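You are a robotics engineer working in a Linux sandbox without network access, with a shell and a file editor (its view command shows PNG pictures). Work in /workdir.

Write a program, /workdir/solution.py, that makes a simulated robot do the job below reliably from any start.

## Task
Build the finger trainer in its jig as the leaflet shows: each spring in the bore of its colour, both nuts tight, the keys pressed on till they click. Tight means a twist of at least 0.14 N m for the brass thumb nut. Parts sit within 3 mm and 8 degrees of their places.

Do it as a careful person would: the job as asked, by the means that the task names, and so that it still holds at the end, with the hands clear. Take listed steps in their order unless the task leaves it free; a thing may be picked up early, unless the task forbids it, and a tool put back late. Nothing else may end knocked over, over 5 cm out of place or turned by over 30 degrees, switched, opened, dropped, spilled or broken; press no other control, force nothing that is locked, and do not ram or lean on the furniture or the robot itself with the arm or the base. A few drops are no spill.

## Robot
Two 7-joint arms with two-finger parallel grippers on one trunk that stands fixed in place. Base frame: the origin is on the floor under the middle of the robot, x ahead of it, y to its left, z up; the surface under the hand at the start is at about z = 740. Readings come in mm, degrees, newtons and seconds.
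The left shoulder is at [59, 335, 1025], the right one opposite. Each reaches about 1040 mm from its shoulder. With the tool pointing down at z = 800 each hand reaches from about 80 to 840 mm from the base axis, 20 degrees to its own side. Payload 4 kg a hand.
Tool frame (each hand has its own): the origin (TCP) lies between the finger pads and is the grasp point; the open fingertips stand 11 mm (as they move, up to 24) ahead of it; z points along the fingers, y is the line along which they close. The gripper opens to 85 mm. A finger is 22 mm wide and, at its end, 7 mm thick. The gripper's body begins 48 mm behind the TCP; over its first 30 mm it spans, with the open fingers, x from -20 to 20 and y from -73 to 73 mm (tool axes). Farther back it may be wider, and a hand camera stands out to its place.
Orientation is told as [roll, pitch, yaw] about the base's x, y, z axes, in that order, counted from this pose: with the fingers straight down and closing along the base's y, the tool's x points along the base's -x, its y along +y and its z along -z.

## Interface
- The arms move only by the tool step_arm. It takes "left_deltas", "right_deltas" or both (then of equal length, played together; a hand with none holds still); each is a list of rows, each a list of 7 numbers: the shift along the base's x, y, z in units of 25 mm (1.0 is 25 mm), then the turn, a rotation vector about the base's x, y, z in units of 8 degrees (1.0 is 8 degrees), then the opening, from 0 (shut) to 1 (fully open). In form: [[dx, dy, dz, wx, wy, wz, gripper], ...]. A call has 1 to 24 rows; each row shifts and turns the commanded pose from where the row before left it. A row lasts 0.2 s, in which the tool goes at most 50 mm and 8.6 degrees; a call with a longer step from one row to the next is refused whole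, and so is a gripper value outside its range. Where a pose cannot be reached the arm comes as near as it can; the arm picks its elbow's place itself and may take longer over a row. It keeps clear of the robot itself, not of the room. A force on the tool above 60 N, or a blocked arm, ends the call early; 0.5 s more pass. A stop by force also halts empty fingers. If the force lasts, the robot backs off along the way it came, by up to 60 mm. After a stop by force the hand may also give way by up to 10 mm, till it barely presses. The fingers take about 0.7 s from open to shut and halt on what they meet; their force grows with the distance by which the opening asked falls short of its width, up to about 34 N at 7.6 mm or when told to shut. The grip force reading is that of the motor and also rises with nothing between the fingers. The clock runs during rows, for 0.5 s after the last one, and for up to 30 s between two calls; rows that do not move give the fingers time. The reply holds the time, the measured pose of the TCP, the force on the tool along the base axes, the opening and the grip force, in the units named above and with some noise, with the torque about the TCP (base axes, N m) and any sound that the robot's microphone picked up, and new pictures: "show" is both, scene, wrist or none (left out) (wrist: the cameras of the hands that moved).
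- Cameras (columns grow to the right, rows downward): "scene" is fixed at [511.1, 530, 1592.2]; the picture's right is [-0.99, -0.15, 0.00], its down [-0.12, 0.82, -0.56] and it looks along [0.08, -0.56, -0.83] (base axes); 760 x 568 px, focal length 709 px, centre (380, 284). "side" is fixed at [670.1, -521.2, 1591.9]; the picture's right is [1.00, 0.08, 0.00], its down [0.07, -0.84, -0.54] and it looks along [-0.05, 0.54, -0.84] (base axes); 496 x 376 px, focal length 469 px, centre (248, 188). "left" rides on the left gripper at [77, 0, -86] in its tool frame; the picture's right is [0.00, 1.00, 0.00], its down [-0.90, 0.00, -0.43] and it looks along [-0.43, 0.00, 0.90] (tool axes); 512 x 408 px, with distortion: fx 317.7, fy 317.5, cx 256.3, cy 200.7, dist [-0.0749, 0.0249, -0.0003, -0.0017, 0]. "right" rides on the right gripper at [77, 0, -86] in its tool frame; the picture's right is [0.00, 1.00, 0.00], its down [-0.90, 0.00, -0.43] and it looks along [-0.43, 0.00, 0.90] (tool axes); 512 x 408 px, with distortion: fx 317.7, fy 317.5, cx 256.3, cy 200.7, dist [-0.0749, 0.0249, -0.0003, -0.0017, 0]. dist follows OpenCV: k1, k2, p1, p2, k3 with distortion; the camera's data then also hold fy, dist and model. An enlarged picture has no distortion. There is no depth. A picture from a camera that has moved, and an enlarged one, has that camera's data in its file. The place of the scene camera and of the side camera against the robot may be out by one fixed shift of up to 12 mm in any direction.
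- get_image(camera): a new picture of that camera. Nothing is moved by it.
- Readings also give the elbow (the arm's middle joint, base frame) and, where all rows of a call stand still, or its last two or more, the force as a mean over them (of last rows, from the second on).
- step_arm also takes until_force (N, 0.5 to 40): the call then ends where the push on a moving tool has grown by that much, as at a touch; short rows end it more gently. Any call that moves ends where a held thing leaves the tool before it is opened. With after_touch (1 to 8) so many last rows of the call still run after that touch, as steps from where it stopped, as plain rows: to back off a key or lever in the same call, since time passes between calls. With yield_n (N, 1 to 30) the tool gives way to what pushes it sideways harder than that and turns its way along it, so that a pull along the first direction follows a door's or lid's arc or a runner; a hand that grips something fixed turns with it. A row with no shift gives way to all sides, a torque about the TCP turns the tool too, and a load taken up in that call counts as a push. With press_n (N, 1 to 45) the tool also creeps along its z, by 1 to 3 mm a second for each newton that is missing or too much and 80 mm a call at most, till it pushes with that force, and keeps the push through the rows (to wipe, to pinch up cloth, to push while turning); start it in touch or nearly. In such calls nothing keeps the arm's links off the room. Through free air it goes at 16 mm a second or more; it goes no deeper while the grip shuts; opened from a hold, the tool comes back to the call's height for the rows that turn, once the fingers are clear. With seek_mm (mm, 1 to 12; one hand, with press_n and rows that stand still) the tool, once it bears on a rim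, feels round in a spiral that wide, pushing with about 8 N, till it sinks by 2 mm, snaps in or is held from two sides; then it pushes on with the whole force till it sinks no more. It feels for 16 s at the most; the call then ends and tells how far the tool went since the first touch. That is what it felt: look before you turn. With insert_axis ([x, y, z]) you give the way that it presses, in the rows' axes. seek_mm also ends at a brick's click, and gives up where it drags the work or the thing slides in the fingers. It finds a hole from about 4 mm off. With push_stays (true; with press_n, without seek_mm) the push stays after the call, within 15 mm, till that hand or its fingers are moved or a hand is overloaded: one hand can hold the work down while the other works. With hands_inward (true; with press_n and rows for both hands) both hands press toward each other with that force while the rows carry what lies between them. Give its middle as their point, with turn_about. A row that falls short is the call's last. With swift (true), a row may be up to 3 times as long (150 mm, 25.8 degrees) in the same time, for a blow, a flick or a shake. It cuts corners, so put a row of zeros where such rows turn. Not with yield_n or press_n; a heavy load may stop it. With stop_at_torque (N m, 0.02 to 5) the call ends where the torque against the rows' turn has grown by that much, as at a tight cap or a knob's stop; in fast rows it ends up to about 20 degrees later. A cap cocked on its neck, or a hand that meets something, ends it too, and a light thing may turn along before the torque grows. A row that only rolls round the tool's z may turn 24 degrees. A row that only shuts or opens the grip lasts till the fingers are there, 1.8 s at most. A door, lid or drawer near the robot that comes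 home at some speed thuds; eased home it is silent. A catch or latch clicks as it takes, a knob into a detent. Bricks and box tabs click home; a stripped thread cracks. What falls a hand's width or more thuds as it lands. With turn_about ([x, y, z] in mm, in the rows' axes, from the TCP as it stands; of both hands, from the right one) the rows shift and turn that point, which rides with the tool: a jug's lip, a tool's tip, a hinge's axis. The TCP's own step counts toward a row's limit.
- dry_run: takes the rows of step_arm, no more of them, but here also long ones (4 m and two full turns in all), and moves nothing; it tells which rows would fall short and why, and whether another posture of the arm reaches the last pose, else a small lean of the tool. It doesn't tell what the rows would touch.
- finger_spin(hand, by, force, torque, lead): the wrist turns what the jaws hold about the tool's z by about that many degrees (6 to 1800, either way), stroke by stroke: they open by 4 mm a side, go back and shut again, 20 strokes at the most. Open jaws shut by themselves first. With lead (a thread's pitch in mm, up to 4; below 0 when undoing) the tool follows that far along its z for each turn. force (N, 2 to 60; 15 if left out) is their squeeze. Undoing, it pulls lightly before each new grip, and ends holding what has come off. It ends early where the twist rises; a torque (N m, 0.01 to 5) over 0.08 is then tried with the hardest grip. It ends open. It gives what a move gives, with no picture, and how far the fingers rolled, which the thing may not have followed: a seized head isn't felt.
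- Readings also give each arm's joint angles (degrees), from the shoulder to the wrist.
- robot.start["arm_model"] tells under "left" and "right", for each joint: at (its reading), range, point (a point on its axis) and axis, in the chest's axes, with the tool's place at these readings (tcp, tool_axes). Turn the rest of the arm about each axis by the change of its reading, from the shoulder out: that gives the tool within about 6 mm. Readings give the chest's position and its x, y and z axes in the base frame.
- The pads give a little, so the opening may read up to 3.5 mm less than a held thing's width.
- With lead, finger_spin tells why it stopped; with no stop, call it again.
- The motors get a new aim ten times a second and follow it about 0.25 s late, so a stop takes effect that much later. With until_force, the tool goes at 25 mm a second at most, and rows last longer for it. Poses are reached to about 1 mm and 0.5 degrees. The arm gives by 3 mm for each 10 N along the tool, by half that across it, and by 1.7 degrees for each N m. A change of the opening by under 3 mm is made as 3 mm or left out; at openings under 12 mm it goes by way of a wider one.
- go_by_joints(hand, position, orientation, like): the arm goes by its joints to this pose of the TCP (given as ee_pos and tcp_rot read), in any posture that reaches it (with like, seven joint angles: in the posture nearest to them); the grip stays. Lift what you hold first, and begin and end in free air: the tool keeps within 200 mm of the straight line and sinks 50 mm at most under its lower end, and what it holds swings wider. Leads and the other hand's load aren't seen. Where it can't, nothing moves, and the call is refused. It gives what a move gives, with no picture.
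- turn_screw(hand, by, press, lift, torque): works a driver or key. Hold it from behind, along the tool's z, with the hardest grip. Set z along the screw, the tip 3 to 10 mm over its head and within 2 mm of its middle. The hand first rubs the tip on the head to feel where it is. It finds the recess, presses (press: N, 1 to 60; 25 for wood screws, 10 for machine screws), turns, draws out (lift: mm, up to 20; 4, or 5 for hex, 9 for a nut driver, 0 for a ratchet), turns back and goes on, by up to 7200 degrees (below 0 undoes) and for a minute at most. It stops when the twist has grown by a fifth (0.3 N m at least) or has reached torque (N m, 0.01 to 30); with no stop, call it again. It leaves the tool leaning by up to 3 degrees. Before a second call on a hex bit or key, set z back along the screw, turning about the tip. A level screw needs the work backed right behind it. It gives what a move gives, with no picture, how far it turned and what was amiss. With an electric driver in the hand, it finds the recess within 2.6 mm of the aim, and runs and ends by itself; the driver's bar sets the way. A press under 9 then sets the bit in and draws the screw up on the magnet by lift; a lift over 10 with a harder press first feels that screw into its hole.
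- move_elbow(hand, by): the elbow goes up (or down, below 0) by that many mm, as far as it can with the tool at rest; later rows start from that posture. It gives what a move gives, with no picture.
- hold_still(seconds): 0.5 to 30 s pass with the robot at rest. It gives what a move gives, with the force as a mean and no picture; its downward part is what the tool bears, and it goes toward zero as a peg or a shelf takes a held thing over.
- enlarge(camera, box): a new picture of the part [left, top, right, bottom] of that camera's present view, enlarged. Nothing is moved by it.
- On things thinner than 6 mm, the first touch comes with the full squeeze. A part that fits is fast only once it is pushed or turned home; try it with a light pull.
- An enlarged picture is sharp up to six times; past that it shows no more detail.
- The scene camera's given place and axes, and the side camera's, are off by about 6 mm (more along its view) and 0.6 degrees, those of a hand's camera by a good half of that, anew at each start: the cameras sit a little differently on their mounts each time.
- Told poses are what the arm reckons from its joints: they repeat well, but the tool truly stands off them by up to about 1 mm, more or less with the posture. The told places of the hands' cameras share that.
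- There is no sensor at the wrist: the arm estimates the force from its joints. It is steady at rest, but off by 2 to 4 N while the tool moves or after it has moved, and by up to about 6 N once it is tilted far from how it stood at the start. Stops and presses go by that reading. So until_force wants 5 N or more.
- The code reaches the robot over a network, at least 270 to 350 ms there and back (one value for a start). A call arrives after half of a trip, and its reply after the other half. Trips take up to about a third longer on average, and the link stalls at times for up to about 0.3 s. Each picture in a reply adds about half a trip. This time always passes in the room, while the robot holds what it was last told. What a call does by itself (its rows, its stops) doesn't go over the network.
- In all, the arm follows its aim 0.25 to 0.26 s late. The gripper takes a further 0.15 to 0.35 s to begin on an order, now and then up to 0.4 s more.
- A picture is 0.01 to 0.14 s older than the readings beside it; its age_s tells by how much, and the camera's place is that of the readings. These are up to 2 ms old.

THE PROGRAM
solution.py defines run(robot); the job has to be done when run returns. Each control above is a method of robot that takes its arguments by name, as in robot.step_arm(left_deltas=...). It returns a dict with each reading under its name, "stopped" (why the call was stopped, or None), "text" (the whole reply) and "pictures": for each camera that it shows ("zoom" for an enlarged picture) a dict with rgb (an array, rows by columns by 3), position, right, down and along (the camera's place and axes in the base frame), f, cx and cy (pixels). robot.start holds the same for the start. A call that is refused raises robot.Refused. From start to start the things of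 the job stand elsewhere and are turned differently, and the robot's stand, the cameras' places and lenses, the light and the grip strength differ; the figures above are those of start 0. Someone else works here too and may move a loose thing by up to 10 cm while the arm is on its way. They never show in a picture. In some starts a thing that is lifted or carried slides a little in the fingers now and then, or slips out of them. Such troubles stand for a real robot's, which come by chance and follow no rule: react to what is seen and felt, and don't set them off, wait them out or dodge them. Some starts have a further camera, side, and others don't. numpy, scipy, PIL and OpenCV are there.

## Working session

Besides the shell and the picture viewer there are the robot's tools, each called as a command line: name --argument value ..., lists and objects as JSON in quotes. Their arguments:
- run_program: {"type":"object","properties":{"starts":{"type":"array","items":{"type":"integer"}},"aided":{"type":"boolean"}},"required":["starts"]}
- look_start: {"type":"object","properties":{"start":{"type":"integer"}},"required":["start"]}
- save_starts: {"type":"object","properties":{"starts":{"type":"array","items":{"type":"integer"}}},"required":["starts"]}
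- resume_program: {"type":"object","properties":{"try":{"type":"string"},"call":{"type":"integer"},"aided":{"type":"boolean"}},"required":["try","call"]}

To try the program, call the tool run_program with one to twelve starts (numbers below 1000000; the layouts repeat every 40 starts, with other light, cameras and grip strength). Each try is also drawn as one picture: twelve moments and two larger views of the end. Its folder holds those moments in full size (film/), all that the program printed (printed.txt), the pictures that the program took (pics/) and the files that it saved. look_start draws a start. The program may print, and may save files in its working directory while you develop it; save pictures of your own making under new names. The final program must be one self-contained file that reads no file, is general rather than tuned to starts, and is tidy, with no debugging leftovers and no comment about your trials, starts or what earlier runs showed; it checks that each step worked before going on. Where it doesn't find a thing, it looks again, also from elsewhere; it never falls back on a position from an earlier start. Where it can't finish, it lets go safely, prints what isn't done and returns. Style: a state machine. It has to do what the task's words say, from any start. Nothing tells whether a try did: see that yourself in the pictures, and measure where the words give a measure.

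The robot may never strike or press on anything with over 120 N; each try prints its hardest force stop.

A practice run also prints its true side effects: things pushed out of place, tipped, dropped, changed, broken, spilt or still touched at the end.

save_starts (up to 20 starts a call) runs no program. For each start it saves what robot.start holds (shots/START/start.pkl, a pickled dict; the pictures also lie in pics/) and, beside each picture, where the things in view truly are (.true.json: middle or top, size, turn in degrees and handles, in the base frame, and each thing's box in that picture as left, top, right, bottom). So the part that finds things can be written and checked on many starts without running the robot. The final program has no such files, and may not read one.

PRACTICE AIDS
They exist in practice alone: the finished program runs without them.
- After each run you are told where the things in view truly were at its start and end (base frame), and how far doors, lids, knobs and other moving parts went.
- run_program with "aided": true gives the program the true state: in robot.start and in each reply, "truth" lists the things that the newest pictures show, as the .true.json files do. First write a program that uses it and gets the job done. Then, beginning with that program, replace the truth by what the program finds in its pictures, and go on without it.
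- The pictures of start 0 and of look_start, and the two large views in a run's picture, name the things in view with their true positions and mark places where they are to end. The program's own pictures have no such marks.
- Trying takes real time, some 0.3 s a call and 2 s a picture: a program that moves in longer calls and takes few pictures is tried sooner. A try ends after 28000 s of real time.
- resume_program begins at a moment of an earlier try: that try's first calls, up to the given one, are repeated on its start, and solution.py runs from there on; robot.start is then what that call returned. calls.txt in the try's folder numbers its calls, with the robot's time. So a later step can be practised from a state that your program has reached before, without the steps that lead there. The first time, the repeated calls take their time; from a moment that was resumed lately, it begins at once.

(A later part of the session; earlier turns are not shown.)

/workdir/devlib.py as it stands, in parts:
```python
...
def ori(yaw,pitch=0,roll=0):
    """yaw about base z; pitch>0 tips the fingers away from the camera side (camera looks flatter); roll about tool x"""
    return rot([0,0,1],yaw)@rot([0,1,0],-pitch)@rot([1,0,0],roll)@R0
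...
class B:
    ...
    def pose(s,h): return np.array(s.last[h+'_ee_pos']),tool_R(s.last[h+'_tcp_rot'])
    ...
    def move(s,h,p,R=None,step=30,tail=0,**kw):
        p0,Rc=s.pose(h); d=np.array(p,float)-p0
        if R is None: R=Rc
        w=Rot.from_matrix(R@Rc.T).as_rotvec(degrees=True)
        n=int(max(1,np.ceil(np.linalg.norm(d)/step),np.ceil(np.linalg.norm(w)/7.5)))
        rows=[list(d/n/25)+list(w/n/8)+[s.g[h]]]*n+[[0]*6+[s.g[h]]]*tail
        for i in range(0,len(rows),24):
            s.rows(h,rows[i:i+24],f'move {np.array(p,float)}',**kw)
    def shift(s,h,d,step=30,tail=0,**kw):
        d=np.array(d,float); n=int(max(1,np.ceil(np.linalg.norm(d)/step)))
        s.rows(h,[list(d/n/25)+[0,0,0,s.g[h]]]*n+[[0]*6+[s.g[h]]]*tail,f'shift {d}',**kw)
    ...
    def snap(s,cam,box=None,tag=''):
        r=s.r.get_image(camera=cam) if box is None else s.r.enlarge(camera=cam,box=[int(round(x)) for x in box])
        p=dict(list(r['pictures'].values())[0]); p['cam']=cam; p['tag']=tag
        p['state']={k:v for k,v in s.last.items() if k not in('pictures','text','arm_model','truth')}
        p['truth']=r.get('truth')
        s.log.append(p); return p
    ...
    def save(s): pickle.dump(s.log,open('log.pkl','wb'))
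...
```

View /workdir/view/a.png

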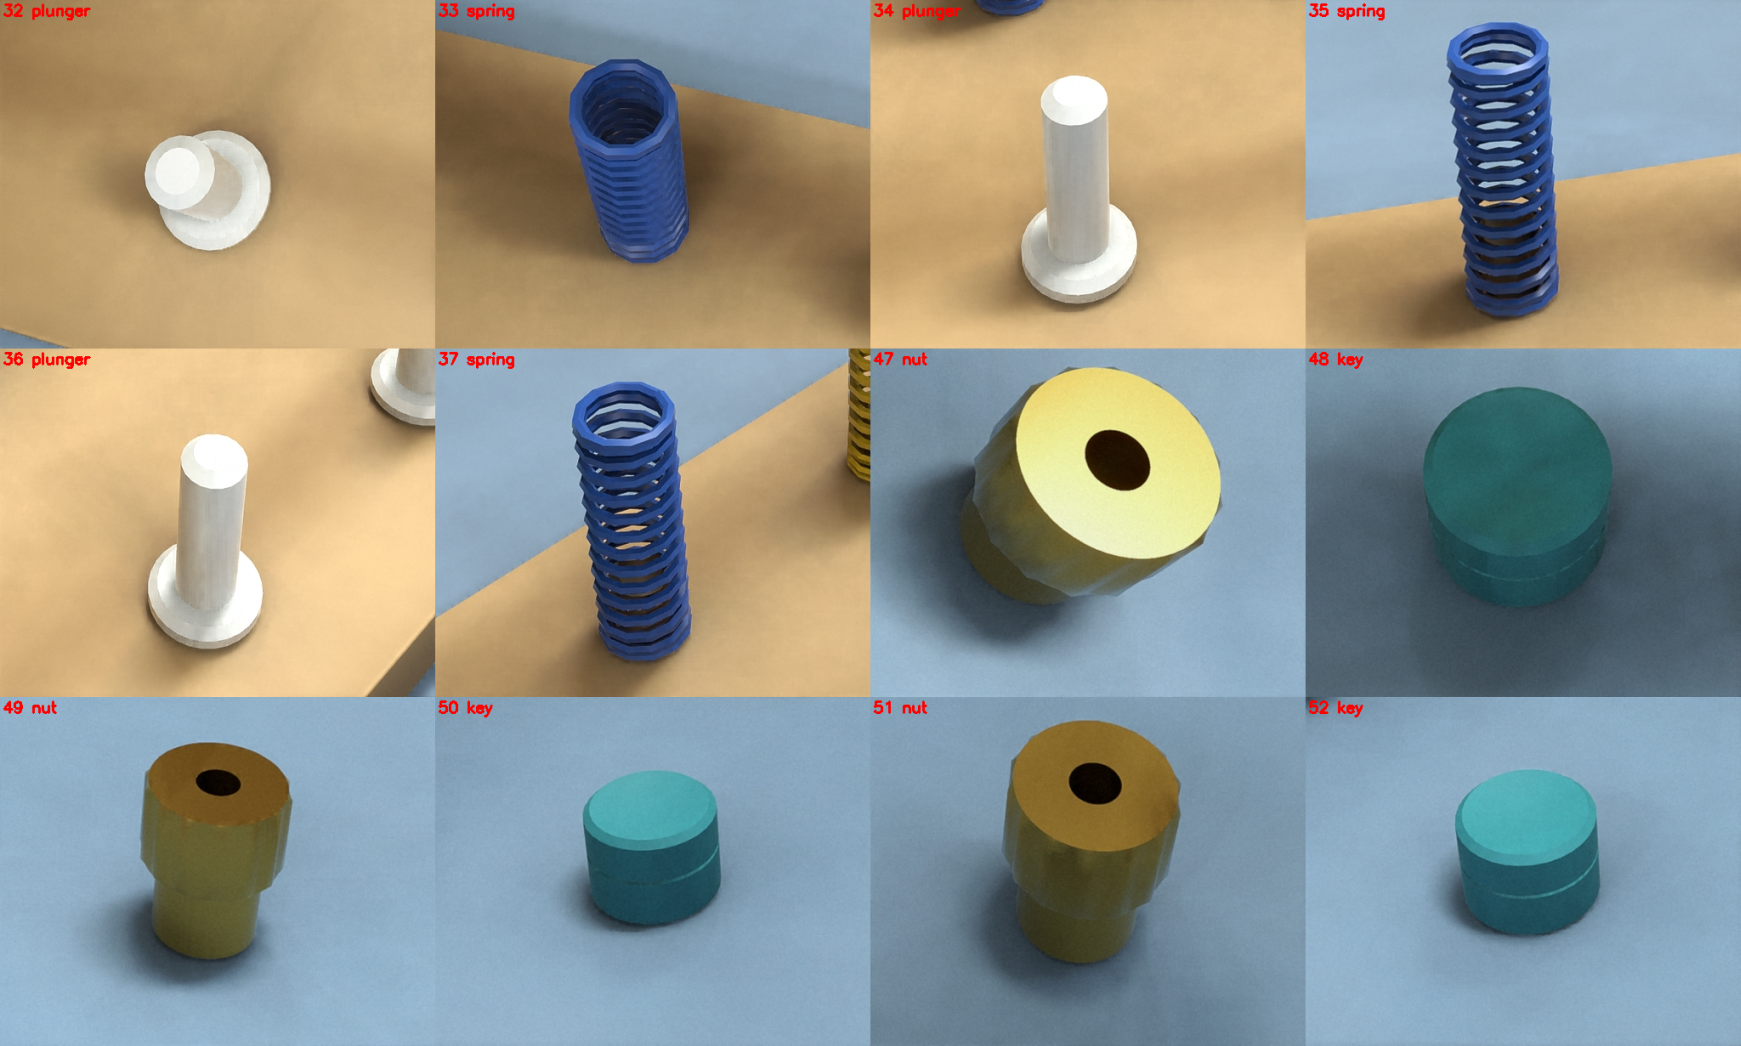

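View /workdir/view/b.png

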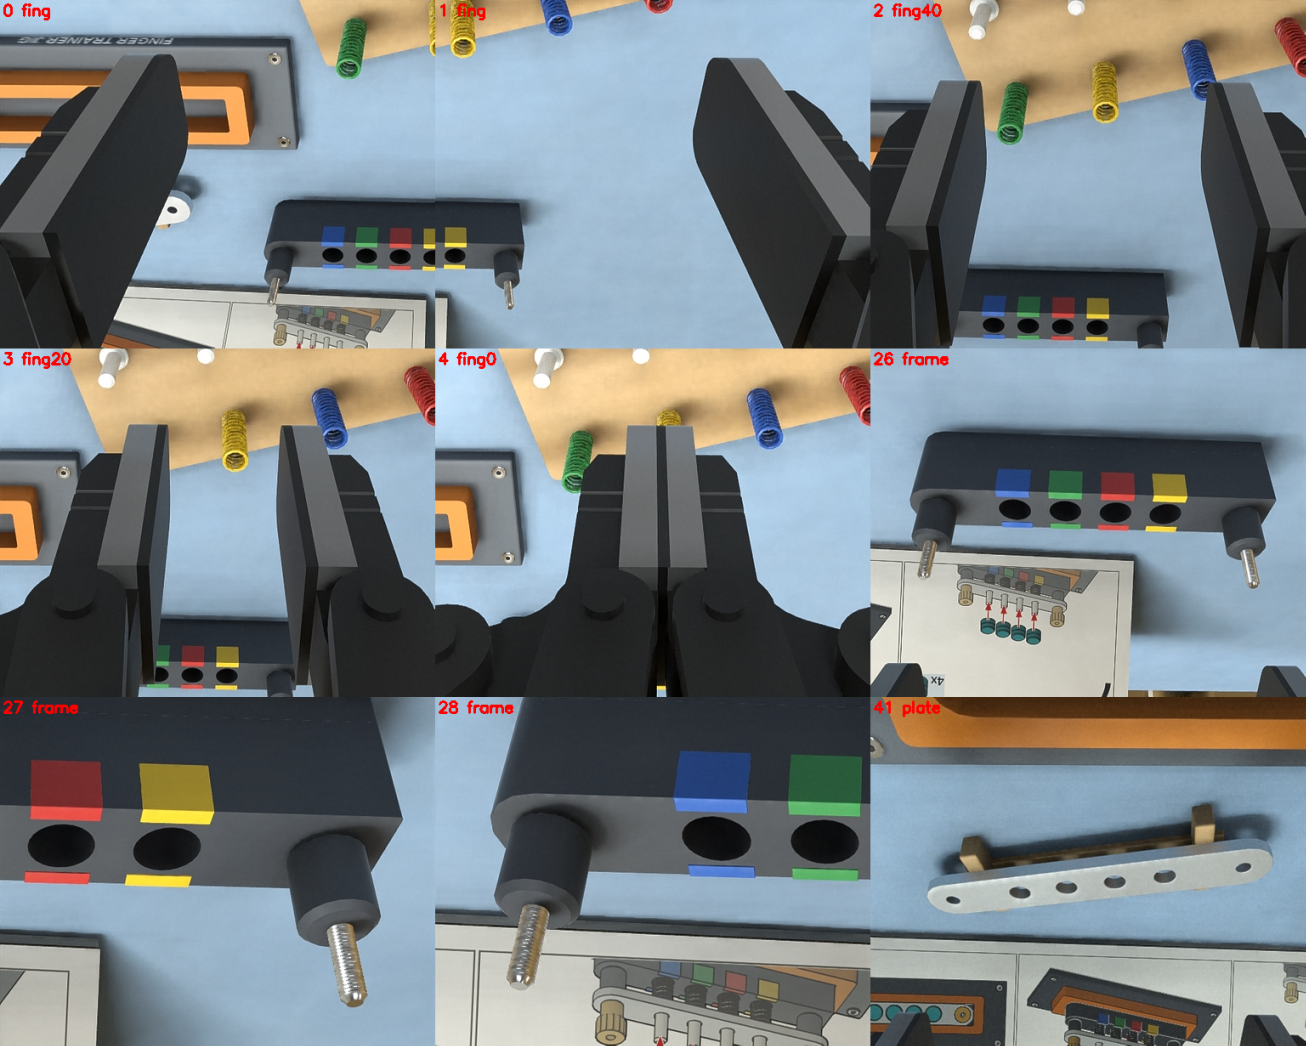

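```bash
cd /workdir; cat > vis.py <<'EOF'
import numpy as np, cv2
from scipy.spatial.transform import Rotation as Rot
from scipy.ndimage import gaussian_filter1d
np.set_printoptions(precision=2,suppress=True,linewidth=200)
class View:
    def __init__(s,p,corr=None):
        s.p=p; s.rgb=p['rgb']; s.img=cv2.GaussianBlur(p['rgb'].astype(np.float32),(0,0),0.8)
        s.o0=np.array(p['position'],float); C=np.stack([p['right'],p['down'],p['along']],1); u,_,vt=np.linalg.svd(C); s.C0=u@vt
        s.set(np.zeros(6) if corr is None else corr)
    def set(s,c):
        s.o=s.o0+s.C0@c[:3]; s.C=s.C0@Rot.from_rotvec(c[3:6],degrees=True).as_matrix()
    def proj(s,P):
        p=s.p; q=(np.asarray(P,float)-s.o)@s.C; x=q[...,0]/q[...,2]; y=q[...,1]/q[...,2]
        if 'dist' in p:
            k1,k2,p1,p2,_=p['dist']; r2=x*x+y*y; f=1+k1*r2+k2*r2*r2
            x,y=x*f+2*p1*x*y+p2*(r2+2*x*x),y*f+p1*(r2+2*y*y)+2*p2*x*y
        return np.stack([p['cx']+p['f']*x+OFF,p['cy']+p.get('fy',p['f'])*y+OFF],-1)
    def ray(s,uv):
        p=s.p; uv=np.asarray(uv,float)-OFF
        return np.stack([(uv[...,0]-p['cx'])/p['f'],(uv[...,1]-p['cy'])/p['f'],np.ones(uv.shape[:-1])],-1)@s.C.T
    def at(s,uv,z):
        d=s.ray(uv); return s.o+d*((z-s.o[2])/d[...,2])[...,None]
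OFF=-0.5
def seg(a,b,step=4,trim=2):
    a=np.array(a,float);b=np.array(b,float);L=np.linalg.norm(b-a)
    n=step if isinstance(step,int) and step>0 else 8
    t=np.linspace(trim/L,1-trim/L,n)[:,None]
    return a+(b-a)*t,np.tile((b-a)/L,(n,1))
def arc(c,r,a0=0,a1=360,n=24):
    a=np.radians(a0+(a1-a0)*(np.arange(n)+.5)/n)
    return np.array(c,float)+r*np.stack([np.cos(a),np.sin(a),0*a],1),np.stack([-np.sin(a),np.cos(a),0*a],1)
def cat(L): return np.vstack([l[0] for l in L]),np.vstack([l[1] for l in L])
def place(PT,xyz,yaw):
    R=Rot.from_euler('z',yaw,degrees=True).as_matrix(); return PT[0]@R.T+xyz,PT[1]@R.T
def search(v,P,T,rng_mm):
    uv=v.proj(P); t=v.proj(P+0.1*T)-uv; t/=np.linalg.norm(t,axis=1,keepdims=True)+1e-9; n=np.stack([t[:,1],-t[:,0]],1)
    sc=v.p['f']/np.median((P-v.o)@v.C[:,2]); r=max(3,int(rng_mm*sc)); k=np.arange(-r-3,r+4)
    pr=0
    for o in(-2,-1,0,1,2):
        g=(uv[:,None]+n[:,None]*k[None,:,None]+t[:,None]*o).astype(np.float32)
        pr=pr+cv2.remap(v.img,g[...,0],g[...,1],cv2.INTER_LINEAR,borderMode=cv2.BORDER_REPLICATE)/5
    g=np.linalg.norm(gaussian_filter1d(pr,1,axis=1,order=1),axis=2)
    w=g*np.exp(-0.5*(k/r)**2); w[:,:3]=0; w[:,-3:]=0
    w[:,1:-1]*=(g[:,1:-1]>=g[:,2:])&(g[:,1:-1]>=g[:,:-2])
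    j=w.argmax(1).clip(1,len(k)-2); i=np.arange(len(P)); a,b,c=g[i,j-1],g[i,j],g[i,j+1]
    d=k[j]+np.clip(0.5*(a-c)/(a-2*b+c-1e-9),-1,1)
    H,W=v.img.shape[:2]
    ok=(uv[:,0]>4)&(uv[:,0]<W-4)&(uv[:,1]>4)&(uv[:,1]<H-4)&(w[i,j]>1.0)
    return uv+n*d[:,None],n,ok,sc
def fit(views,model,x0,sig,ranges=(4,3,2,1,0.6,0.6),verbose=True):
    """model(x,v)-> P,T (may call v.set)"""
    x=np.array(x0,float); x0=x.copy(); sig=np.array(sig,float)
    for rg in ranges:
        M=[search(v,*model(x,v),rg) for v in views]
        def res(x): 
            out=[]
            for v,(q,n,ok,sc) in zip(views,M):
                P,_=model(x,v); out.append((((v.proj(P)-q)*n).sum(1)/sc)[ok])
            return np.concatenate(out)
        for it in range(4):
            r=res(x); J=np.stack([(res(x+1e-3*e)-r)/1e-3 for e in np.eye(len(x))],1)
            c=rg/4 if it else rg/2; w=1/(1+(r/c)**2)**2/0.3**2
            A=J.T@(J*w[:,None])+np.diag(1/sig**2); x=x-np.linalg.solve(A,J.T@(w*r)+(x-x0)/sig**2)
    r=res(x)
    if verbose: print('n',len(r),'med',np.median(abs(r)).round(3),'inl',(abs(r)<0.25).mean().round(2))
    return x,np.sqrt(np.diag(np.linalg.inv(A)))
def overlay(views,model,x,out,cols=3,scale=1):
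    ims=[]
    for v in views:
        im=cv2.resize(v.rgb[:,:,::-1],None,fx=scale,fy=scale,interpolation=cv2.INTER_CUBIC)
        P,_=model(x,v)
        for u in v.proj(P): 
            if np.abs(u).max()<5000: cv2.circle(im,tuple(int(round(((a+.5)*scale-.5)*16)) for a in u),16,(255,0,255),-1,cv2.LINE_AA,4)
        c=np.zeros((int(410*scale)+1,int(512*scale)+1,3),np.uint8); im=im[:c.shape[0],:c.shape[1]]; c[:im.shape[0],:im.shape[1]]=im; ims.append(c)
    while len(ims)%cols: ims.append(np.zeros_like(ims[0]))
    cv2.imwrite(out,np.vstack([np.hstack(ims[i:i+cols]) for i in range(0,len(ims),cols)]))
EOF
cat > g1.py <<'EOF'
from vis import *
import pickle
L=pickle.load(open('runs/004_start0/log.pkl','rb'))
V=[View(p) for p in L if p['tag']=='jig' and 'dist' not in p]
def jig(a,b,zt,pa,pb,pr,A,Bb,zb,sa,sb,sr):
    E=[seg((-a,b,zt),(a,b,zt),24,6),seg((-a,-b,zt),(a,-b,zt),24,6),seg((a,-b,zt),(a,b,zt),10,6),seg((-a,-b,zt),(-a,b,zt),10,6),
       seg((-pa,pb,zt),(pr,pb,zt),24,3),seg((-pa,-pb,zt),(pr,-pb,zt),24,3),seg((-pa,-pb,zt),(-pa,pb,zt),8,3),arc((pr,0,zt),pb,-90,90,12),
       seg((-A,Bb,zb),(A,Bb,zb),24,6),seg((A,-Bb,zb),(A,Bb,zb),10,6),seg((-A,-Bb,zb),(-A,Bb,zb),10,6)]
    E+=[arc((i*sa,j*sb,zb),sr,n=12) for i in(-1,1) for j in(-1,1)]
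    return cat(E)
def model(x,v):
    v.set(x[:6]); return place(jig(*x[9:]),[x[6],x[7],0],x[8])
x0=[0]*6+[700,0,-90, 92,22,762,79,13,66,120,40,746,112,32,4.5]
x,s=fit(V,model,x0,[3]*3+[.4]*3+[5,5,1]+[3]*12,ranges=(6,5,4,3,2,1,.6,.6))
print(x,s,sep='\n')
overlay(V[:9],model,x,'view/a.png')
EOF
python3 g1.py
```

```text
n 1157 med 0.043 inl 0.91
[ -2.3    0.55   6.27  -0.04   0.41  -0.57 700.82  -0.07 -89.87  90.56  22.14 765.17  79.15  12.74  66.41 115.86  40.38 750.17 109.08  30.78   1.45]
[0.32 0.23 1.32 0.05 0.08 0.09 0.06 0.05 0.12 0.53 0.13 0.14 0.47 0.08 0.4  0.68 0.25 0.2  0.64 0.19 0.04]
```

View /workdir/view/a.png

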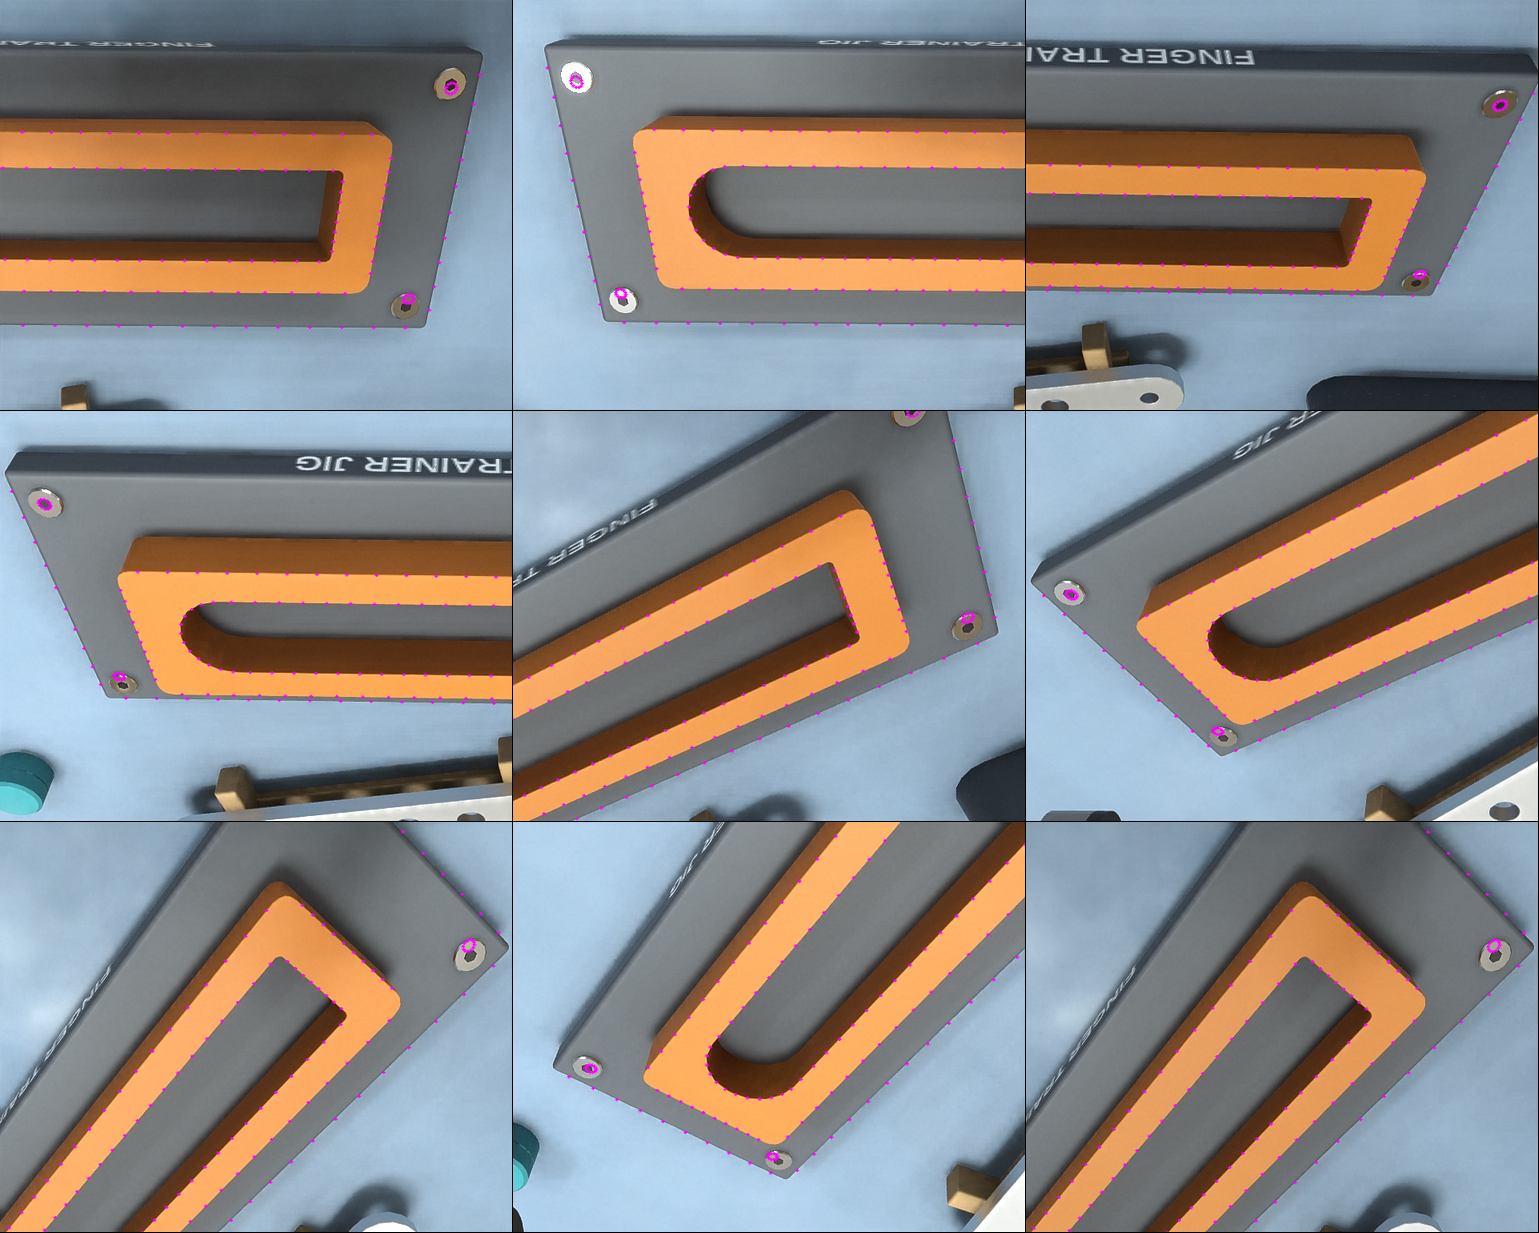

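```bash
cd /workdir; cat > g1.py <<'EOF'
from vis import *
import pickle
L=pickle.load(open('runs/004_start0/log.pkl','rb'))
V=[View(p) for p in L if p['tag']=='jig' and 'dist' not in p]
def jig(a,b,zt,pa,pb,pr,A,Bb,zb,sa,sb,sr,zs):
    E=[seg((-a,b,zt),(a,b,zt),24,6),seg((-a,-b,zt),(a,-b,zt),24,6),seg((a,-b,zt),(a,b,zt),10,6),seg((-a,-b,zt),(-a,b,zt),10,6),
       seg((-pa,pb,zt),(pr,pb,zt),24,3),seg((-pa,-pb,zt),(pr,-pb,zt),24,3),seg((-pa,-pb,zt),(-pa,pb,zt),8,3),arc((pr,0,zt),pb,-90,90,12),
       seg((-A,Bb,zb),(A,Bb,zb),24,6),seg((A,-Bb,zb),(A,Bb,zb),10,6),seg((-A,-Bb,zb),(-A,Bb,zb),10,6),seg((-80,-b,zs),(80,-b,zs),24,6)]
    E+=[arc((i*sa,j*sb,zs),sr,n=12) for i in(-1,1) for j in(-1,1)]
    return cat(E)
def model(x,v):
    v.set(x[:6]); return place(jig(*x[9:]),[x[6],x[7],0],x[8])
x0=[-2.3,.5,4.5,0,0,0]+[700,0,-90, 90,22,764,78.6,12.6,66,115,40,749,108,33,4,750]
x,s=fit(V,model,x0,[3]*3+[.4]*3+[5,5,1]+[.01]+[3]*12,ranges=(2,2,1,1,.6,.6))
print(x,s,sep='\n'); cL=x[:6]
V=[View(p,cL) for p in L if p['tag']=='frame']
def sil(v,c,r,z0,z1,n=6):
    d=v.o-np.array([c[0],c[1],0]); D=np.hypot(*d[:2]); a=np.arctan2(d[1],d[0]); b=np.arccos(r/D)
    return cat([seg((c[0]+r*np.cos(a+s*b),c[1]+r*np.sin(a+s*b),z0),(c[0]+r*np.cos(a+s*b),c[1]+r*np.sin(a+s*b),z1),n,1) for s in(-1,1)])
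def frame(x,v):
    X,Y,yaw,zt,pitch,rb,tw,ti,to,tz,zt2,sx,rp,zp,rs,zs,L,zb=x
    E=[]
    for k in(-1.5,-.5,.5,1.5):
        c=k*pitch; E.append(arc((c,0,zt),rb,n=20))
        for s in(-1,1):
            E.append(seg((c-tw,s*ti,zt2),(c+tw,s*ti,zt2),4,1))
            E.append(seg((c+s*tw,-to,zt2),(c+s*tw,-to,tz),4,1))
        E+=[seg((c-tw,to,zt2),(c+tw,to,zt2),4,1),seg((c-tw,-to,zt2),(c+tw,-to,zt2),4,1),seg((c-tw,-to,tz),(c+tw,-to,tz),4,1)]
    E+=[seg((-L,-12,zt),(-L,12,zt),8,1),seg((43,12,zt),(56,12,zt),6,1),seg((-43,12,zt),(-56,12,zt),6,1),seg((-70,-12,zb),(60,-12,zb),20,1)]
    P,T=place(cat(E),[X,Y,0],yaw); E=[(P,T)]
    u=np.array([np.cos(np.radians(yaw)),np.sin(np.radians(yaw))])
    for s in(-1,1):
        c=np.array([X,Y])+s*sx*u
        E+=[sil(v,c,rp,zt+6,zp-3),sil(v,c,rs,zp+5,zs-2),arc((*c,zp),rp-1.2,n=12),arc((*c,zs),rs-1,n=8)]
    return cat(E)
x0=[807,170,-91,772,22,7,7.5,9.5,12.3,761,772.3,66,8.5,790,3,810,78,740]
x,s=fit(V,frame,x0,[3]*18,ranges=(3,3,2,2,1,1,.6,.6))
print(x,s,sep='\n')
overlay([V[i] for i in(1,2,4,5,7,8)],frame,x,'view/a.png')
EOF
python3 g1.py
```

```text
n 1321 med 0.04 inl 0.94
[ -2.26   0.45   7.72  -0.02   0.38  -0.54 700.8   -0.11 -89.92  90.    22.02 765.18  78.67  12.66  65.99 115.06  40.06 750.38 107.42  32.11   3.97 751.6 ]
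[0.3  0.21 0.13 0.04 0.08 0.08 0.06 0.05 0.1  0.01 0.02 0.11 0.06 0.02 0.1  0.1  0.1  0.18 0.09 0.06 0.04 0.13]
n 2029 med 0.094 inl 0.77
[807.48 169.93 -91.36 775.23  22.03   6.89   7.15  10.59  10.62 761.42 773.77  66.04   7.91 791.48   2.49 811.05  77.99 741.21]
[0.04 0.02 0.02 0.05 0.02 0.02 0.06 0.04 0.04 0.08 0.05 0.03 0.03 0.08 0.03 0.06 0.09 0.09]
```

View /workdir/view/a.png

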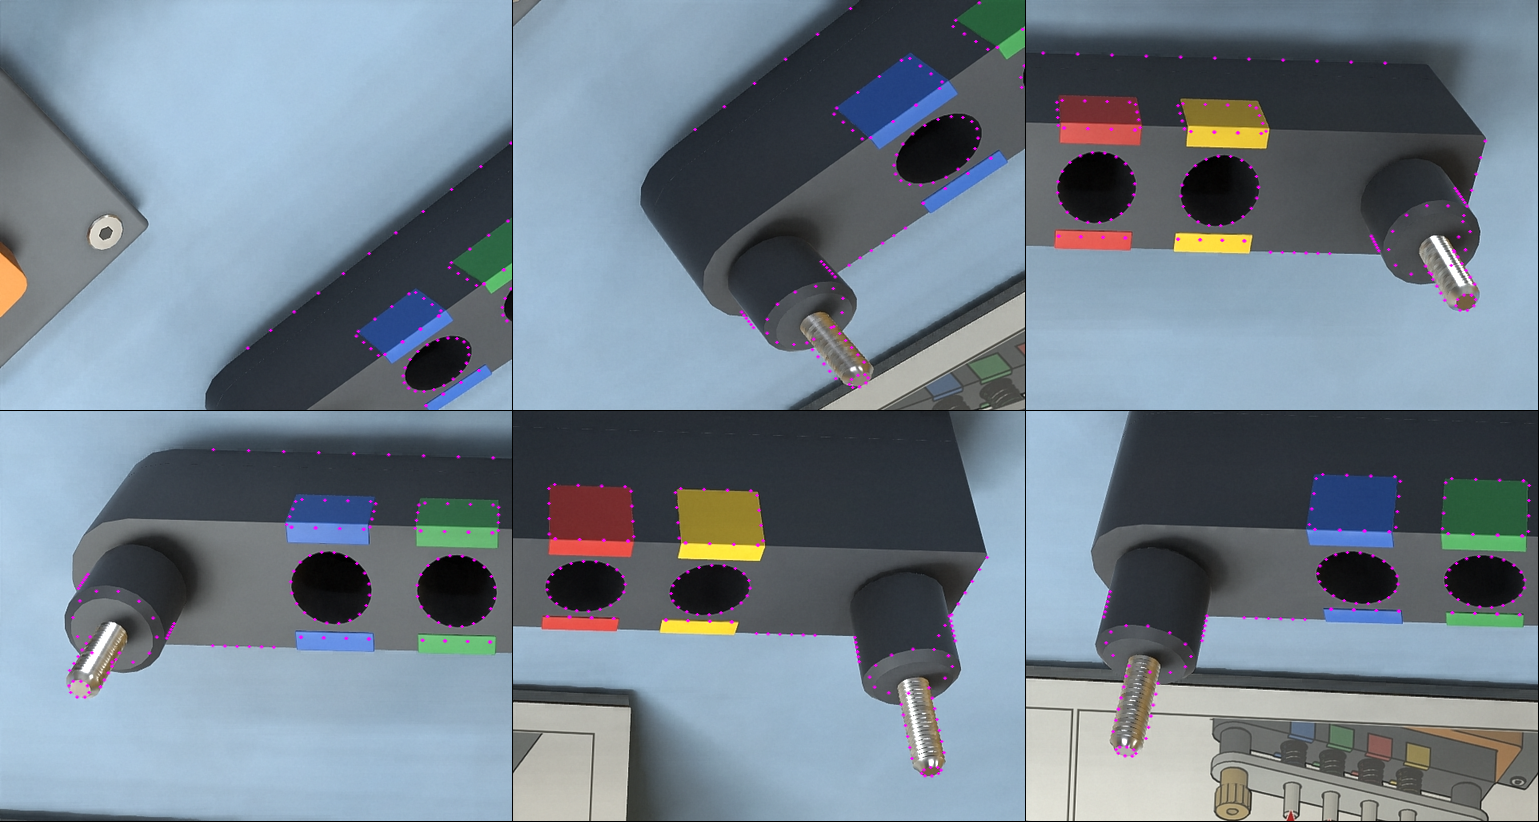

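```bash
cd /workdir; cat > g2.py <<'EOF'
from vis import *
import pickle
L=pickle.load(open('runs/004_start0/log.pkl','rb'))
cL=np.array([-2.26,0.45,7.72,-0.02,0.38,-0.54])
a=np.radians(25.5); MC=np.array([[0,1,0],[-np.cos(a),0,-np.sin(a)],[-np.sin(a),0,np.cos(a)]]).T; MO=np.array([76.6,0,-86.7])
def toolview(p,c=None):
    q=dict(p); q['position']=MO; q['right'],q['down'],q['along']=MC.T; return View(q,c)
V=[toolview(p,cL) for p in L[:5]]
for v,w in zip(V,(85.1,85.1,40.1,19.9,0)): v.w=w
def tipz(w): return 11+np.sqrt(57.49**2-(w/2-5.5)**2)-44
def fing(x,v):
    v.set(x[:6]); dz,yi,yo,yr,hx,ln,rc=x[6:]
    w=v.w/2; z=tipz(v.w)+dz; E=[]
    for s in(-1,1):
        E+=[seg((hx,s*(w+yo),z-4),(hx,s*(w+yo),z-ln+2),12,1),seg((hx,s*(w+yr),z-4),(hx,s*(w+yr),z-ln+2),12,1),
            seg((hx,s*(w+yr),z-ln),(hx,s*(w+yo),z-ln),4,1),seg((hx,s*(w+1),z-rc),(hx,s*(w+yo),z-rc),5,1)]
        if w>5: E+=[seg((-hx,s*(w+yi),z-5),(-hx,s*(w+yi),z-ln+2),12,1),seg((-6,s*(w+yi),z),(6,s*(w+yi),z),6,1)]
    return cat(E)
x0=list(cL)+[0,0,7.3,1,11,37.5,1]
x,s=fit(V,fing,x0,[1]*3+[.05]*3+[1,.3,1,1,.02,.5,1],ranges=(2,1.5,1,.6,.4,.4))
print(x,s,sep='\n')
overlay(V[1:],fing,x,'view/a.png',cols=2,scale=1.5)
V=[View(p,cL) for p in L if p['tag']=='plunger']
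def sil(v,c,r,z0,z1,n=6):
    d=v.o-np.array([c[0],c[1],0]); D=np.hypot(*d[:2]); a=np.arctan2(d[1],d[0]); b=np.arccos(r/D)
    return cat([seg((c[0]+r*np.cos(a+s*b),c[1]+r*np.sin(a+s*b),z0),(c[0]+r*np.cos(a+s*b),c[1]+r*np.sin(a+s*b),z1),n,1) for s in(-1,1)])
def near(v,c,r,z,h=80,n=12,far=0):
    d=v.o-np.array([c[0],c[1],0]); a=np.degrees(np.arctan2(d[1],d[0]))+180*far; return arc((*c,z),r,a-h,a+h,n)
def plunger(x,v):
    X,Y,r,zt,rt,zc,rf,zf,zb=x; c=(X,Y)
    return cat([sil(v,c,r,770,783),arc((*c,zt),rt,n=12),near(v,c,r,zc),near(v,c,rf,zf,130,20),near(v,c,rf,zb)])
x,s=fit(V,plunger,[562,238,4,787,2.7,785.5,7.5,759,757],[3]*9,ranges=(1.5,1,.6,.4,.3,.3)); print('plunger',x)
overlay(V,plunger,x,'view/b.png')
V=[View(p,cL) for p in L if p['tag']=='spring']
def spring(x,v):
    X,Y,r,zt,ri,zb=x; c=(X,Y)
    return cat([near(v,c,r,zt,90,16,1),near(v,c,r,zb,70),arc((*c,zt),ri,n=16)])
x,s=fit(V,spring,[614,252,6.3,796.5,4.8,757.5],[3]*6,ranges=(1.5,1,.6,.4,.3,.3)); print('spring',x)
V=[View(p) for p in L if p['tag']=='plate']
def plate(x,v):
    v.set(x[:6]); X,Y,yaw,rh,rs=x[6:]; z=758
    E=[arc((k,0,z),rh,n=16) for k in(-33,-11,11,33)]+[arc((k,0,z),rs,n=12) for k in(-66,66)]+[seg((-60,12,z),(60,12,z),20),arc((66,0,z),12,0,90,6),arc((-66,0,z),12,90,180,6)]
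    return place(cat(E),[X,Y,0],yaw)
x,s=fit(V,plate,[0]*6+[797,-35,-79,4.6,3.1],[3,3,5,.4,.4,.4,1,1,1,1,1],ranges=(4,3,2,1.5,1,.6,.4,.3,.3)); print('plate',x); cR=x[:6]
overlay([V[i] for i in (1,2,4)],plate,x,'view/c.png')
V=[View(p,cR) for p in L if p['tag']=='nut']
def nut(x,v):
    X,Y,r,zt,ri,rb,zb=x; c=(X,Y)
    return cat([arc((*c,zt),r,n=24),arc((*c,zt),ri,n=16),near(v,c,rb,zb,60)])
x,s=fit(V,nut,[769,-230,9,764,2.7,7,740],[3]*7,ranges=(2,1.5,1,.6,.4,.3,.3)); print('nut',x)
V=[View(p,cR) for p in L if p['tag']=='key']
def key(x,v):
    X,Y,r,zt,rb=x; c=(X,Y)
    return cat([near(v,c,r,zt,80,16,1),sil(v,c,rb,741,752)])
x,s=fit(V,key,[787,-161,8.7,754,9.5],[3]*5,ranges=(2,1.5,1,.6,.4,.3,.3)); print('key',x)
cv2.imwrite('view/b.png',np.vstack([cv2.imread('view/b.png'),cv2.imread('view/c.png')]))
EOF
python3 g2.py
```

```text
n 325 med 0.044 inl 0.99
[-2.19  0.21  8.3  -0.01  0.38 -0.53 -0.63  0.05  6.66  1.64 11.   37.34  3.49]
[0.1  0.33 0.65 0.05 0.05 0.04 0.72 0.05 0.07 0.07 0.02 0.23 0.27]
n 191 med 0.065 inl 0.89
plunger [563.02 237.65   3.94 786.81   2.5  785.14   7.41 757.69 757.67]
n 132 med 0.064 inl 0.95
spring [615.17 252.58   6.44 796.23   4.87 757.24]
n 714 med 0.087 inl 0.8
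plate [  0.98  -3.28   0.27  -0.27  -0.26  -0.03 796.9  -34.58 -79.76   4.78   3.14]
n 98 med 0.029 inl 0.91
nut [ 768.57 -230.4     8.96  763.93    2.84    7.13  740.81]
n 62 med 0.024 inl 0.92
key [ 788.56 -161.16    8.37  754.95    9.51]
```

View /workdir/view/a.png

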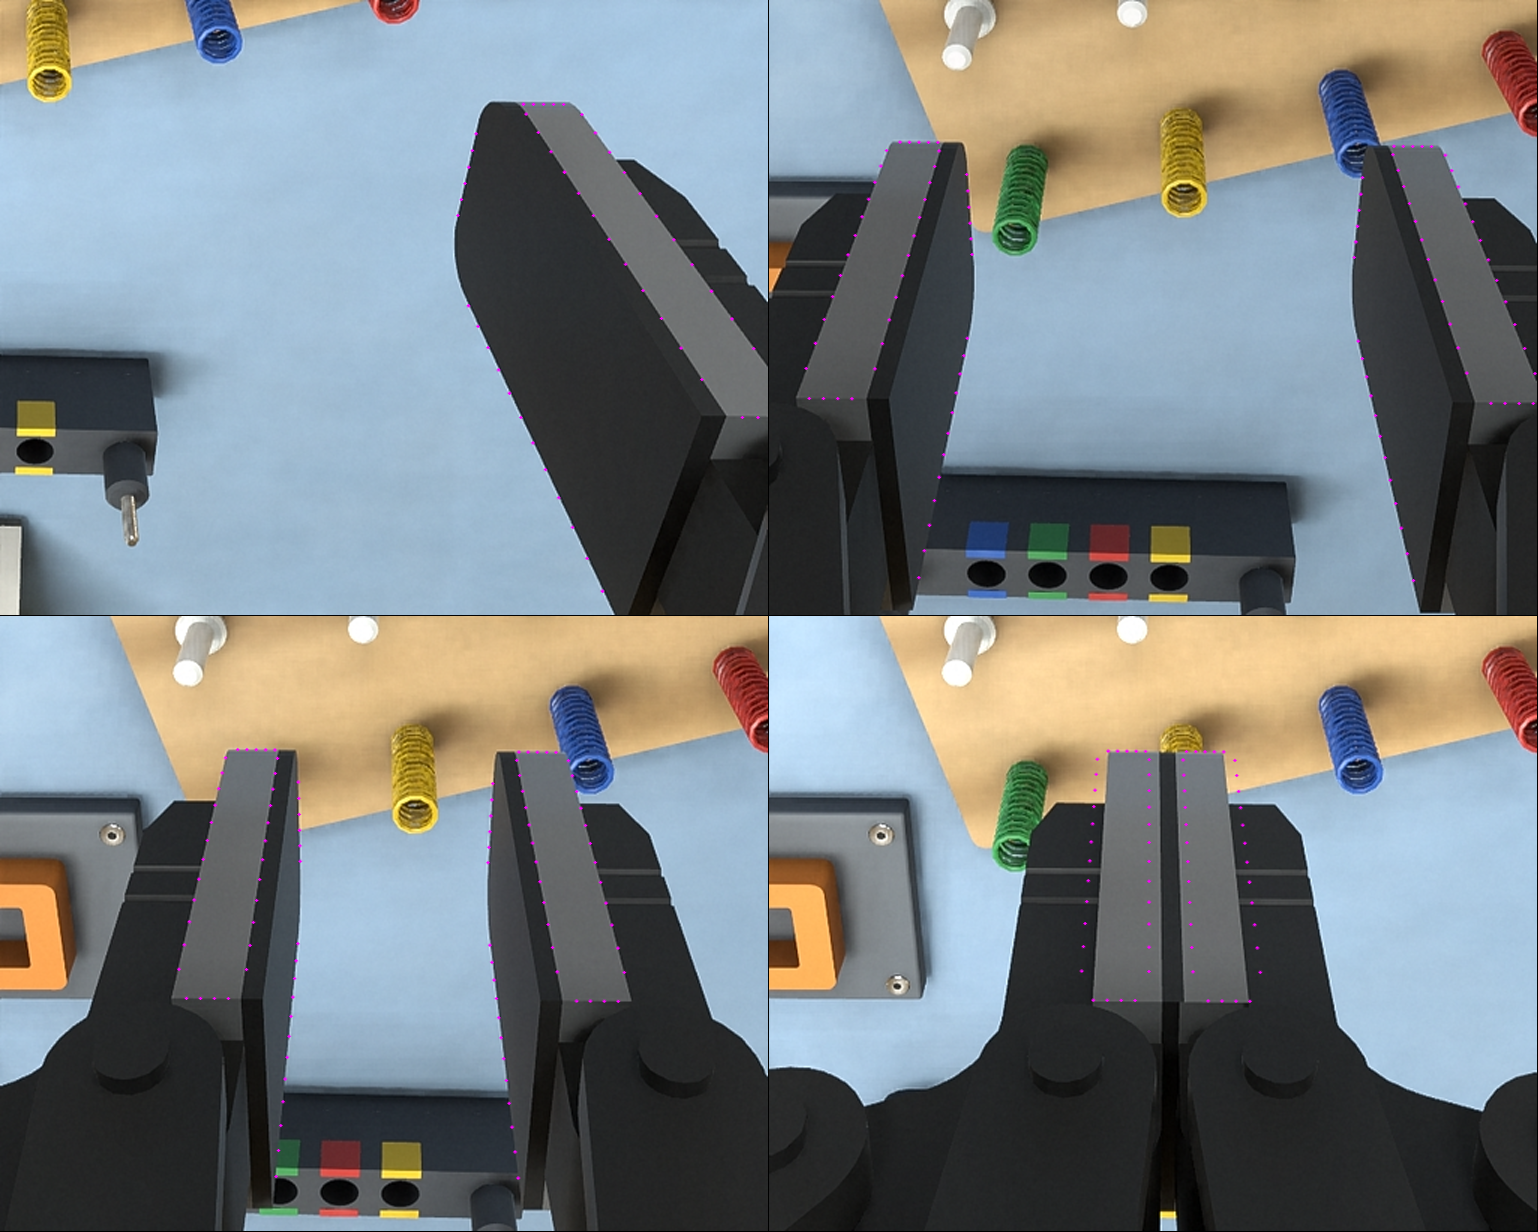

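```bash
cd /workdir; cat > exp.py <<'EOF'
def run(robot):
    b=B(robot)
    try: go(b)
    finally: b.save()
def go(b):
    b.move('right',[450,-380,1000],ori(0))
    h='left'
    b.move(h,[600,200,950],ori(90,-18))
    print(b.last['left_joint angles'],b.last['left_elbow'])
    b.move(h,[700,-11,880],ori(90,-18))
    print(b.last['left_joint angles'],b.last['left_elbow'])
    def P(tag):
        print(tag,b.last['time'],b.last[h+'_ee_pos'],b.last[h+'_tcp_rot'],b.last[h+'_contact_force'])
    b.note=lambda h,tag: P(tag)
    for i in range(2): b.shift(h,[0,0,0])
    p=b.snap(h); pp,R=b.pose(h); print(R.T@(p['position']-pp),1000*R.T@p['along'],1000*R.T@p['right'])
    for d in ([.3,0,0],[-.3,0,0],[0,.3,0],[0,-.3,0]):
        for i in range(5): b.shift(h,d)
    for i in range(2):
        b.shift(h,[0,0,-10],step=2.5); b.shift(h,[0,0,0])
    for i in range(2):
        b.shift(h,[0,0,10],step=5); b.shift(h,[0.3,0,0]); b.shift(h,[0,0,-10],step=2.5)
    for i in range(6): b.shift(h,[0,0,-2],step=1)
    b.shift(h,[0,0,30]);b.shift(h,[0,0,-30],step=3,until_force=6); b.shift(h,[0,0,0])
    p=b.snap(h); pp,R=b.pose(h); print(R.T@(p['position']-pp),1000*R.T@p['along'],1000*R.T@p['right'])
    b.move(h,[600,200,950],ori(180,0)); print(b.last['left_joint angles'],b.last['left_elbow'])
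    b.move(h,[600,200,950],ori(270,18)); print(b.last['left_joint angles'],b.last['left_elbow'])
    b.move(h,[700,-33,880],ori(270,18)); print(b.last['left_joint angles'],b.last['left_elbow'])
    b.shift(h,[0,0,0])
    p=b.snap(h); pp,R=b.pose(h); print(R.T@(p['position']-pp),1000*R.T@p['along'],1000*R.T@p['right'])
    r=b.r.dry_run(right_deltas=[[4,8,-4,0,-6,0,1]]); print(r['text'],r.keys())
    h='right'
    b.move(h,[560,-100,900],ori(20,50)); print(b.last['text'])
    b.snap(h)
    b.snap('scene')
EOF
cat devlib.py exp.py > solution.py
```

```text
(no output)
```

run_program --starts '[0]'

```text
start 0: the program ran to its end; ended at 74 s after 55 calls; force stops 0; side effects: none; picture: runs/005_start0/film.png
truly, at the start (base frame, mm): black trainer frame middle [807.0, 170.0, 775.0], turned -91.0 degrees; silver guide plate middle [797.0, -35.0, 755.0], turned -79.0 degrees; yellow spring middle [628.0, 204.0, 776.0], turned -74.0 degrees; white plunger middle [549.0, 286.0, 765.0], turned -74.0 degrees; red spring middle [601.0, 300.0, 776.0], turned -74.0 degrees; white plunger middle [562.0, 238.0, 765.0], turned -74.0 degrees; green spring middle [642.0, 156.0, 776.0], turned -74.0 degrees; white plunger middle [576.0, 190.0, 765.0], turned -74.0 degrees; blue spring middle [614.0, 252.0, 776.0], turned -74.0 degrees; white plunger middle [590.0, 141.0, 765.0], turned -74.0 degrees; teal finger key middle [596.0, -106.0, 747.0], turned -119.0 degrees; teal finger key middle [558.0, -187.0, 747.0], turned -97.0 degrees; teal finger key middle [665.0, -162.0, 747.0], turned -90.0 degrees; teal finger key middle [787.0, -161.0, 747.0], turned -117.0 degrees; brass thumb nut middle [769.0, -230.0, 752.0], turned -82.0 degrees;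 brass thumb nut middle [739.0, -288.0, 752.0], turned -107.0 degrees
truly, at the end (base frame, mm): black trainer frame middle [807.0, 170.0, 775.0], turned -91.0 degrees; silver guide plate middle [797.0, -35.0, 755.0], turned -79.0 degrees; yellow spring middle [628.0, 204.0, 776.0], turned -74.0 degrees; white plunger middle [549.0, 286.0, 765.0], turned -74.0 degrees; red spring middle [601.0, 300.0, 776.0], turned -74.0 degrees; white plunger middle [562.0, 238.0, 765.0], turned -74.0 degrees; green spring middle [642.0, 156.0, 776.0], turned -74.0 degrees; white plunger middle [576.0, 190.0, 765.0], turned -74.0 degrees; blue spring middle [614.0, 252.0, 776.0], turned -74.0 degrees; white plunger middle [590.0, 141.0, 765.0], turned -74.0 degrees; teal finger key middle [596.0, -106.0, 747.0], turned -119.0 degrees; teal finger key middle [558.0, -187.0, 747.0], turned -97.0 degrees; teal finger key middle [665.0, -162.0, 747.0], turned -90.0 degrees; teal finger key middle [787.0, -161.0, 747.0], turned -117.0 degrees; brass thumb nut middle [769.0, -230.0, 752.0], turned -82.0 degrees; brass thumb nut middle [739.0, -288.0, 752.0], turned -107.0 degrees
0.1] [-0.5, -1.5, 0.9]
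shift [  0.   0. -10.] 44.9 [700.7, -12.2, 860.8] [-0.2, 17.9, 90.1] [-1.7, -1.5, 2.3]
shift [ 0.  0. -2.] 46.1 [701.0, -12.6, 858.5] [-0.2, 17.9, 90.1] [-1.4, -1.1, 2.5]
shift [ 0.  0. -2.] 47.4 [701.0, -12.3, 855.8] [-0.2, 17.9, 90.1] [-1.2, -0.9, 3.2]
shift [ 0.  0. -2.] 48.6 [700.8, -12.6, 854.5] [-0.1, 17.9, 90.1] [-1.5, -1.3, 2.0]
shift [ 0.  0. -2.] 49.8 [701.0, -12.5, 852.6] [-0.1, 17.9, 90.1] [-0.9, -1.5, 2.6]
shift [ 0.  0. -2.] 51.0 [701.0, -11.4, 850.3] [-0.1, 17.9, 90.1] [-0.4, -1.6, 2.2]
shift [ 0.  0. -2.] 52.3 [701.3, -11.8, 847.9] [-0.1, 17.9, 90.1] [1.0, -1.6, 3.0]
shift [ 0.  0. 30.] 53.3 [701.0, -12.4, 878.0] [-0.1, 17.9, 90.2] [-0.8, -0.7, 0.2]
shift [  0.   0. -30.] 56.2 [700.7, -12.2, 848.3] [-0.1, 17.9, 90.1] [0.5, -2.6, 3.0]
shift [0. 0. 0.] 57.2 [700.7, -12.2, 848.5] [-0.2, 17.9, 90.1] [0.5, -2.6, 2.5]
[ 76.99  -0.82 -86.42] [-430.29   -0.38  902.75] [  -0.67 1000.01    0.07]
move [600. 200. 950.] 61.1 [601.0, 199.4, 950.1] [0.2, 0.1, 179.8] [0.4, -1.2, 1.0]
[14.6, 37.6, 2.4, 70.6, -1.7, 71.7, -11.9] [310.0, 269.8, 1358.0]
move [600. 200. 950.] 64.5 [600.0, 199.8, 950.2] [-0.1, -18.1, -89.9] [-0.7, -2.1, -0.1]
[12.4, 36.8, 15.9, 76.2, -29.3, 70.9, -79.2] [308.9, 281.0, 1361.1]
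move [700. -33. 880.] 67.2 [698.9, -33.1, 878.6] [-0.2, -17.9, -90.1] [-1.0, -1.2, 0.2]
[26.2, 64.9, 15.4, 31.0, -31.2, 80.0, -105.9] [405.0, 167.1, 1202.0]
shift [0. 0. 0.] 68.2 [698.9, -32.8, 879.2] [-0.1, -18.1, -90.1] [-1.2, -1.7, -0.8]
[ 76.78   0.47 -86.64] [-430.11    0.08  902.8 ] [  -0.57 1000.     -0.4 ]
every row is in reach dict_keys(['stopped', 'text', 'every row is in reach', 'pictures'])
move [ 560. -100.  900.] 72.8 [559.9, -100.5, 899.9] [-0.2, -49.7, 19.9] [-1.4, -0.7, 0.2]
time: 72.8
left_ee_pos: [698.9, -32.8, 879.0]
left_tcp_rot: [-0.1, -18.1, -90.1]
left_contact_force: [-1.5, -1.8, -0.2]
left_ft_torque: [0.29, -0.07, 0.05]
left_grip_width: 85.1
left_grip_force: 0.0
left_joint angles: [26.2, 64.7, 15.3, 31.5, -31.3, 79.6, -105.7]
left_elbow: [403.9, 167.0, 1203.0]
right_ee_pos: [559.9, -100.5, 899.9]
right_tcp_rot: [-0.2, -49.7, 19.9]
right_contact_force: [-1.4, -0.7, 0.2]
right_ft_torque: [0.2, -0.2, -0.19]
right_grip_width: 85.1
right_grip_force: 0.2
right_joint angles: [60.0, 34.3, 43.7, 131.2, 25.7, -31.5, 138.8]
right_elbow: [186.0, -124.9, 1369.9]
right joints allow a turn about the tool's z of: [360.0, -130.0]
chest position: [0.0, 0.2, 1024.7]
chest axes: [[1.0, 0.0, 0.0], [0.0, 1.0, 0.0], [0.0, 0.0, 1.0]]
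```

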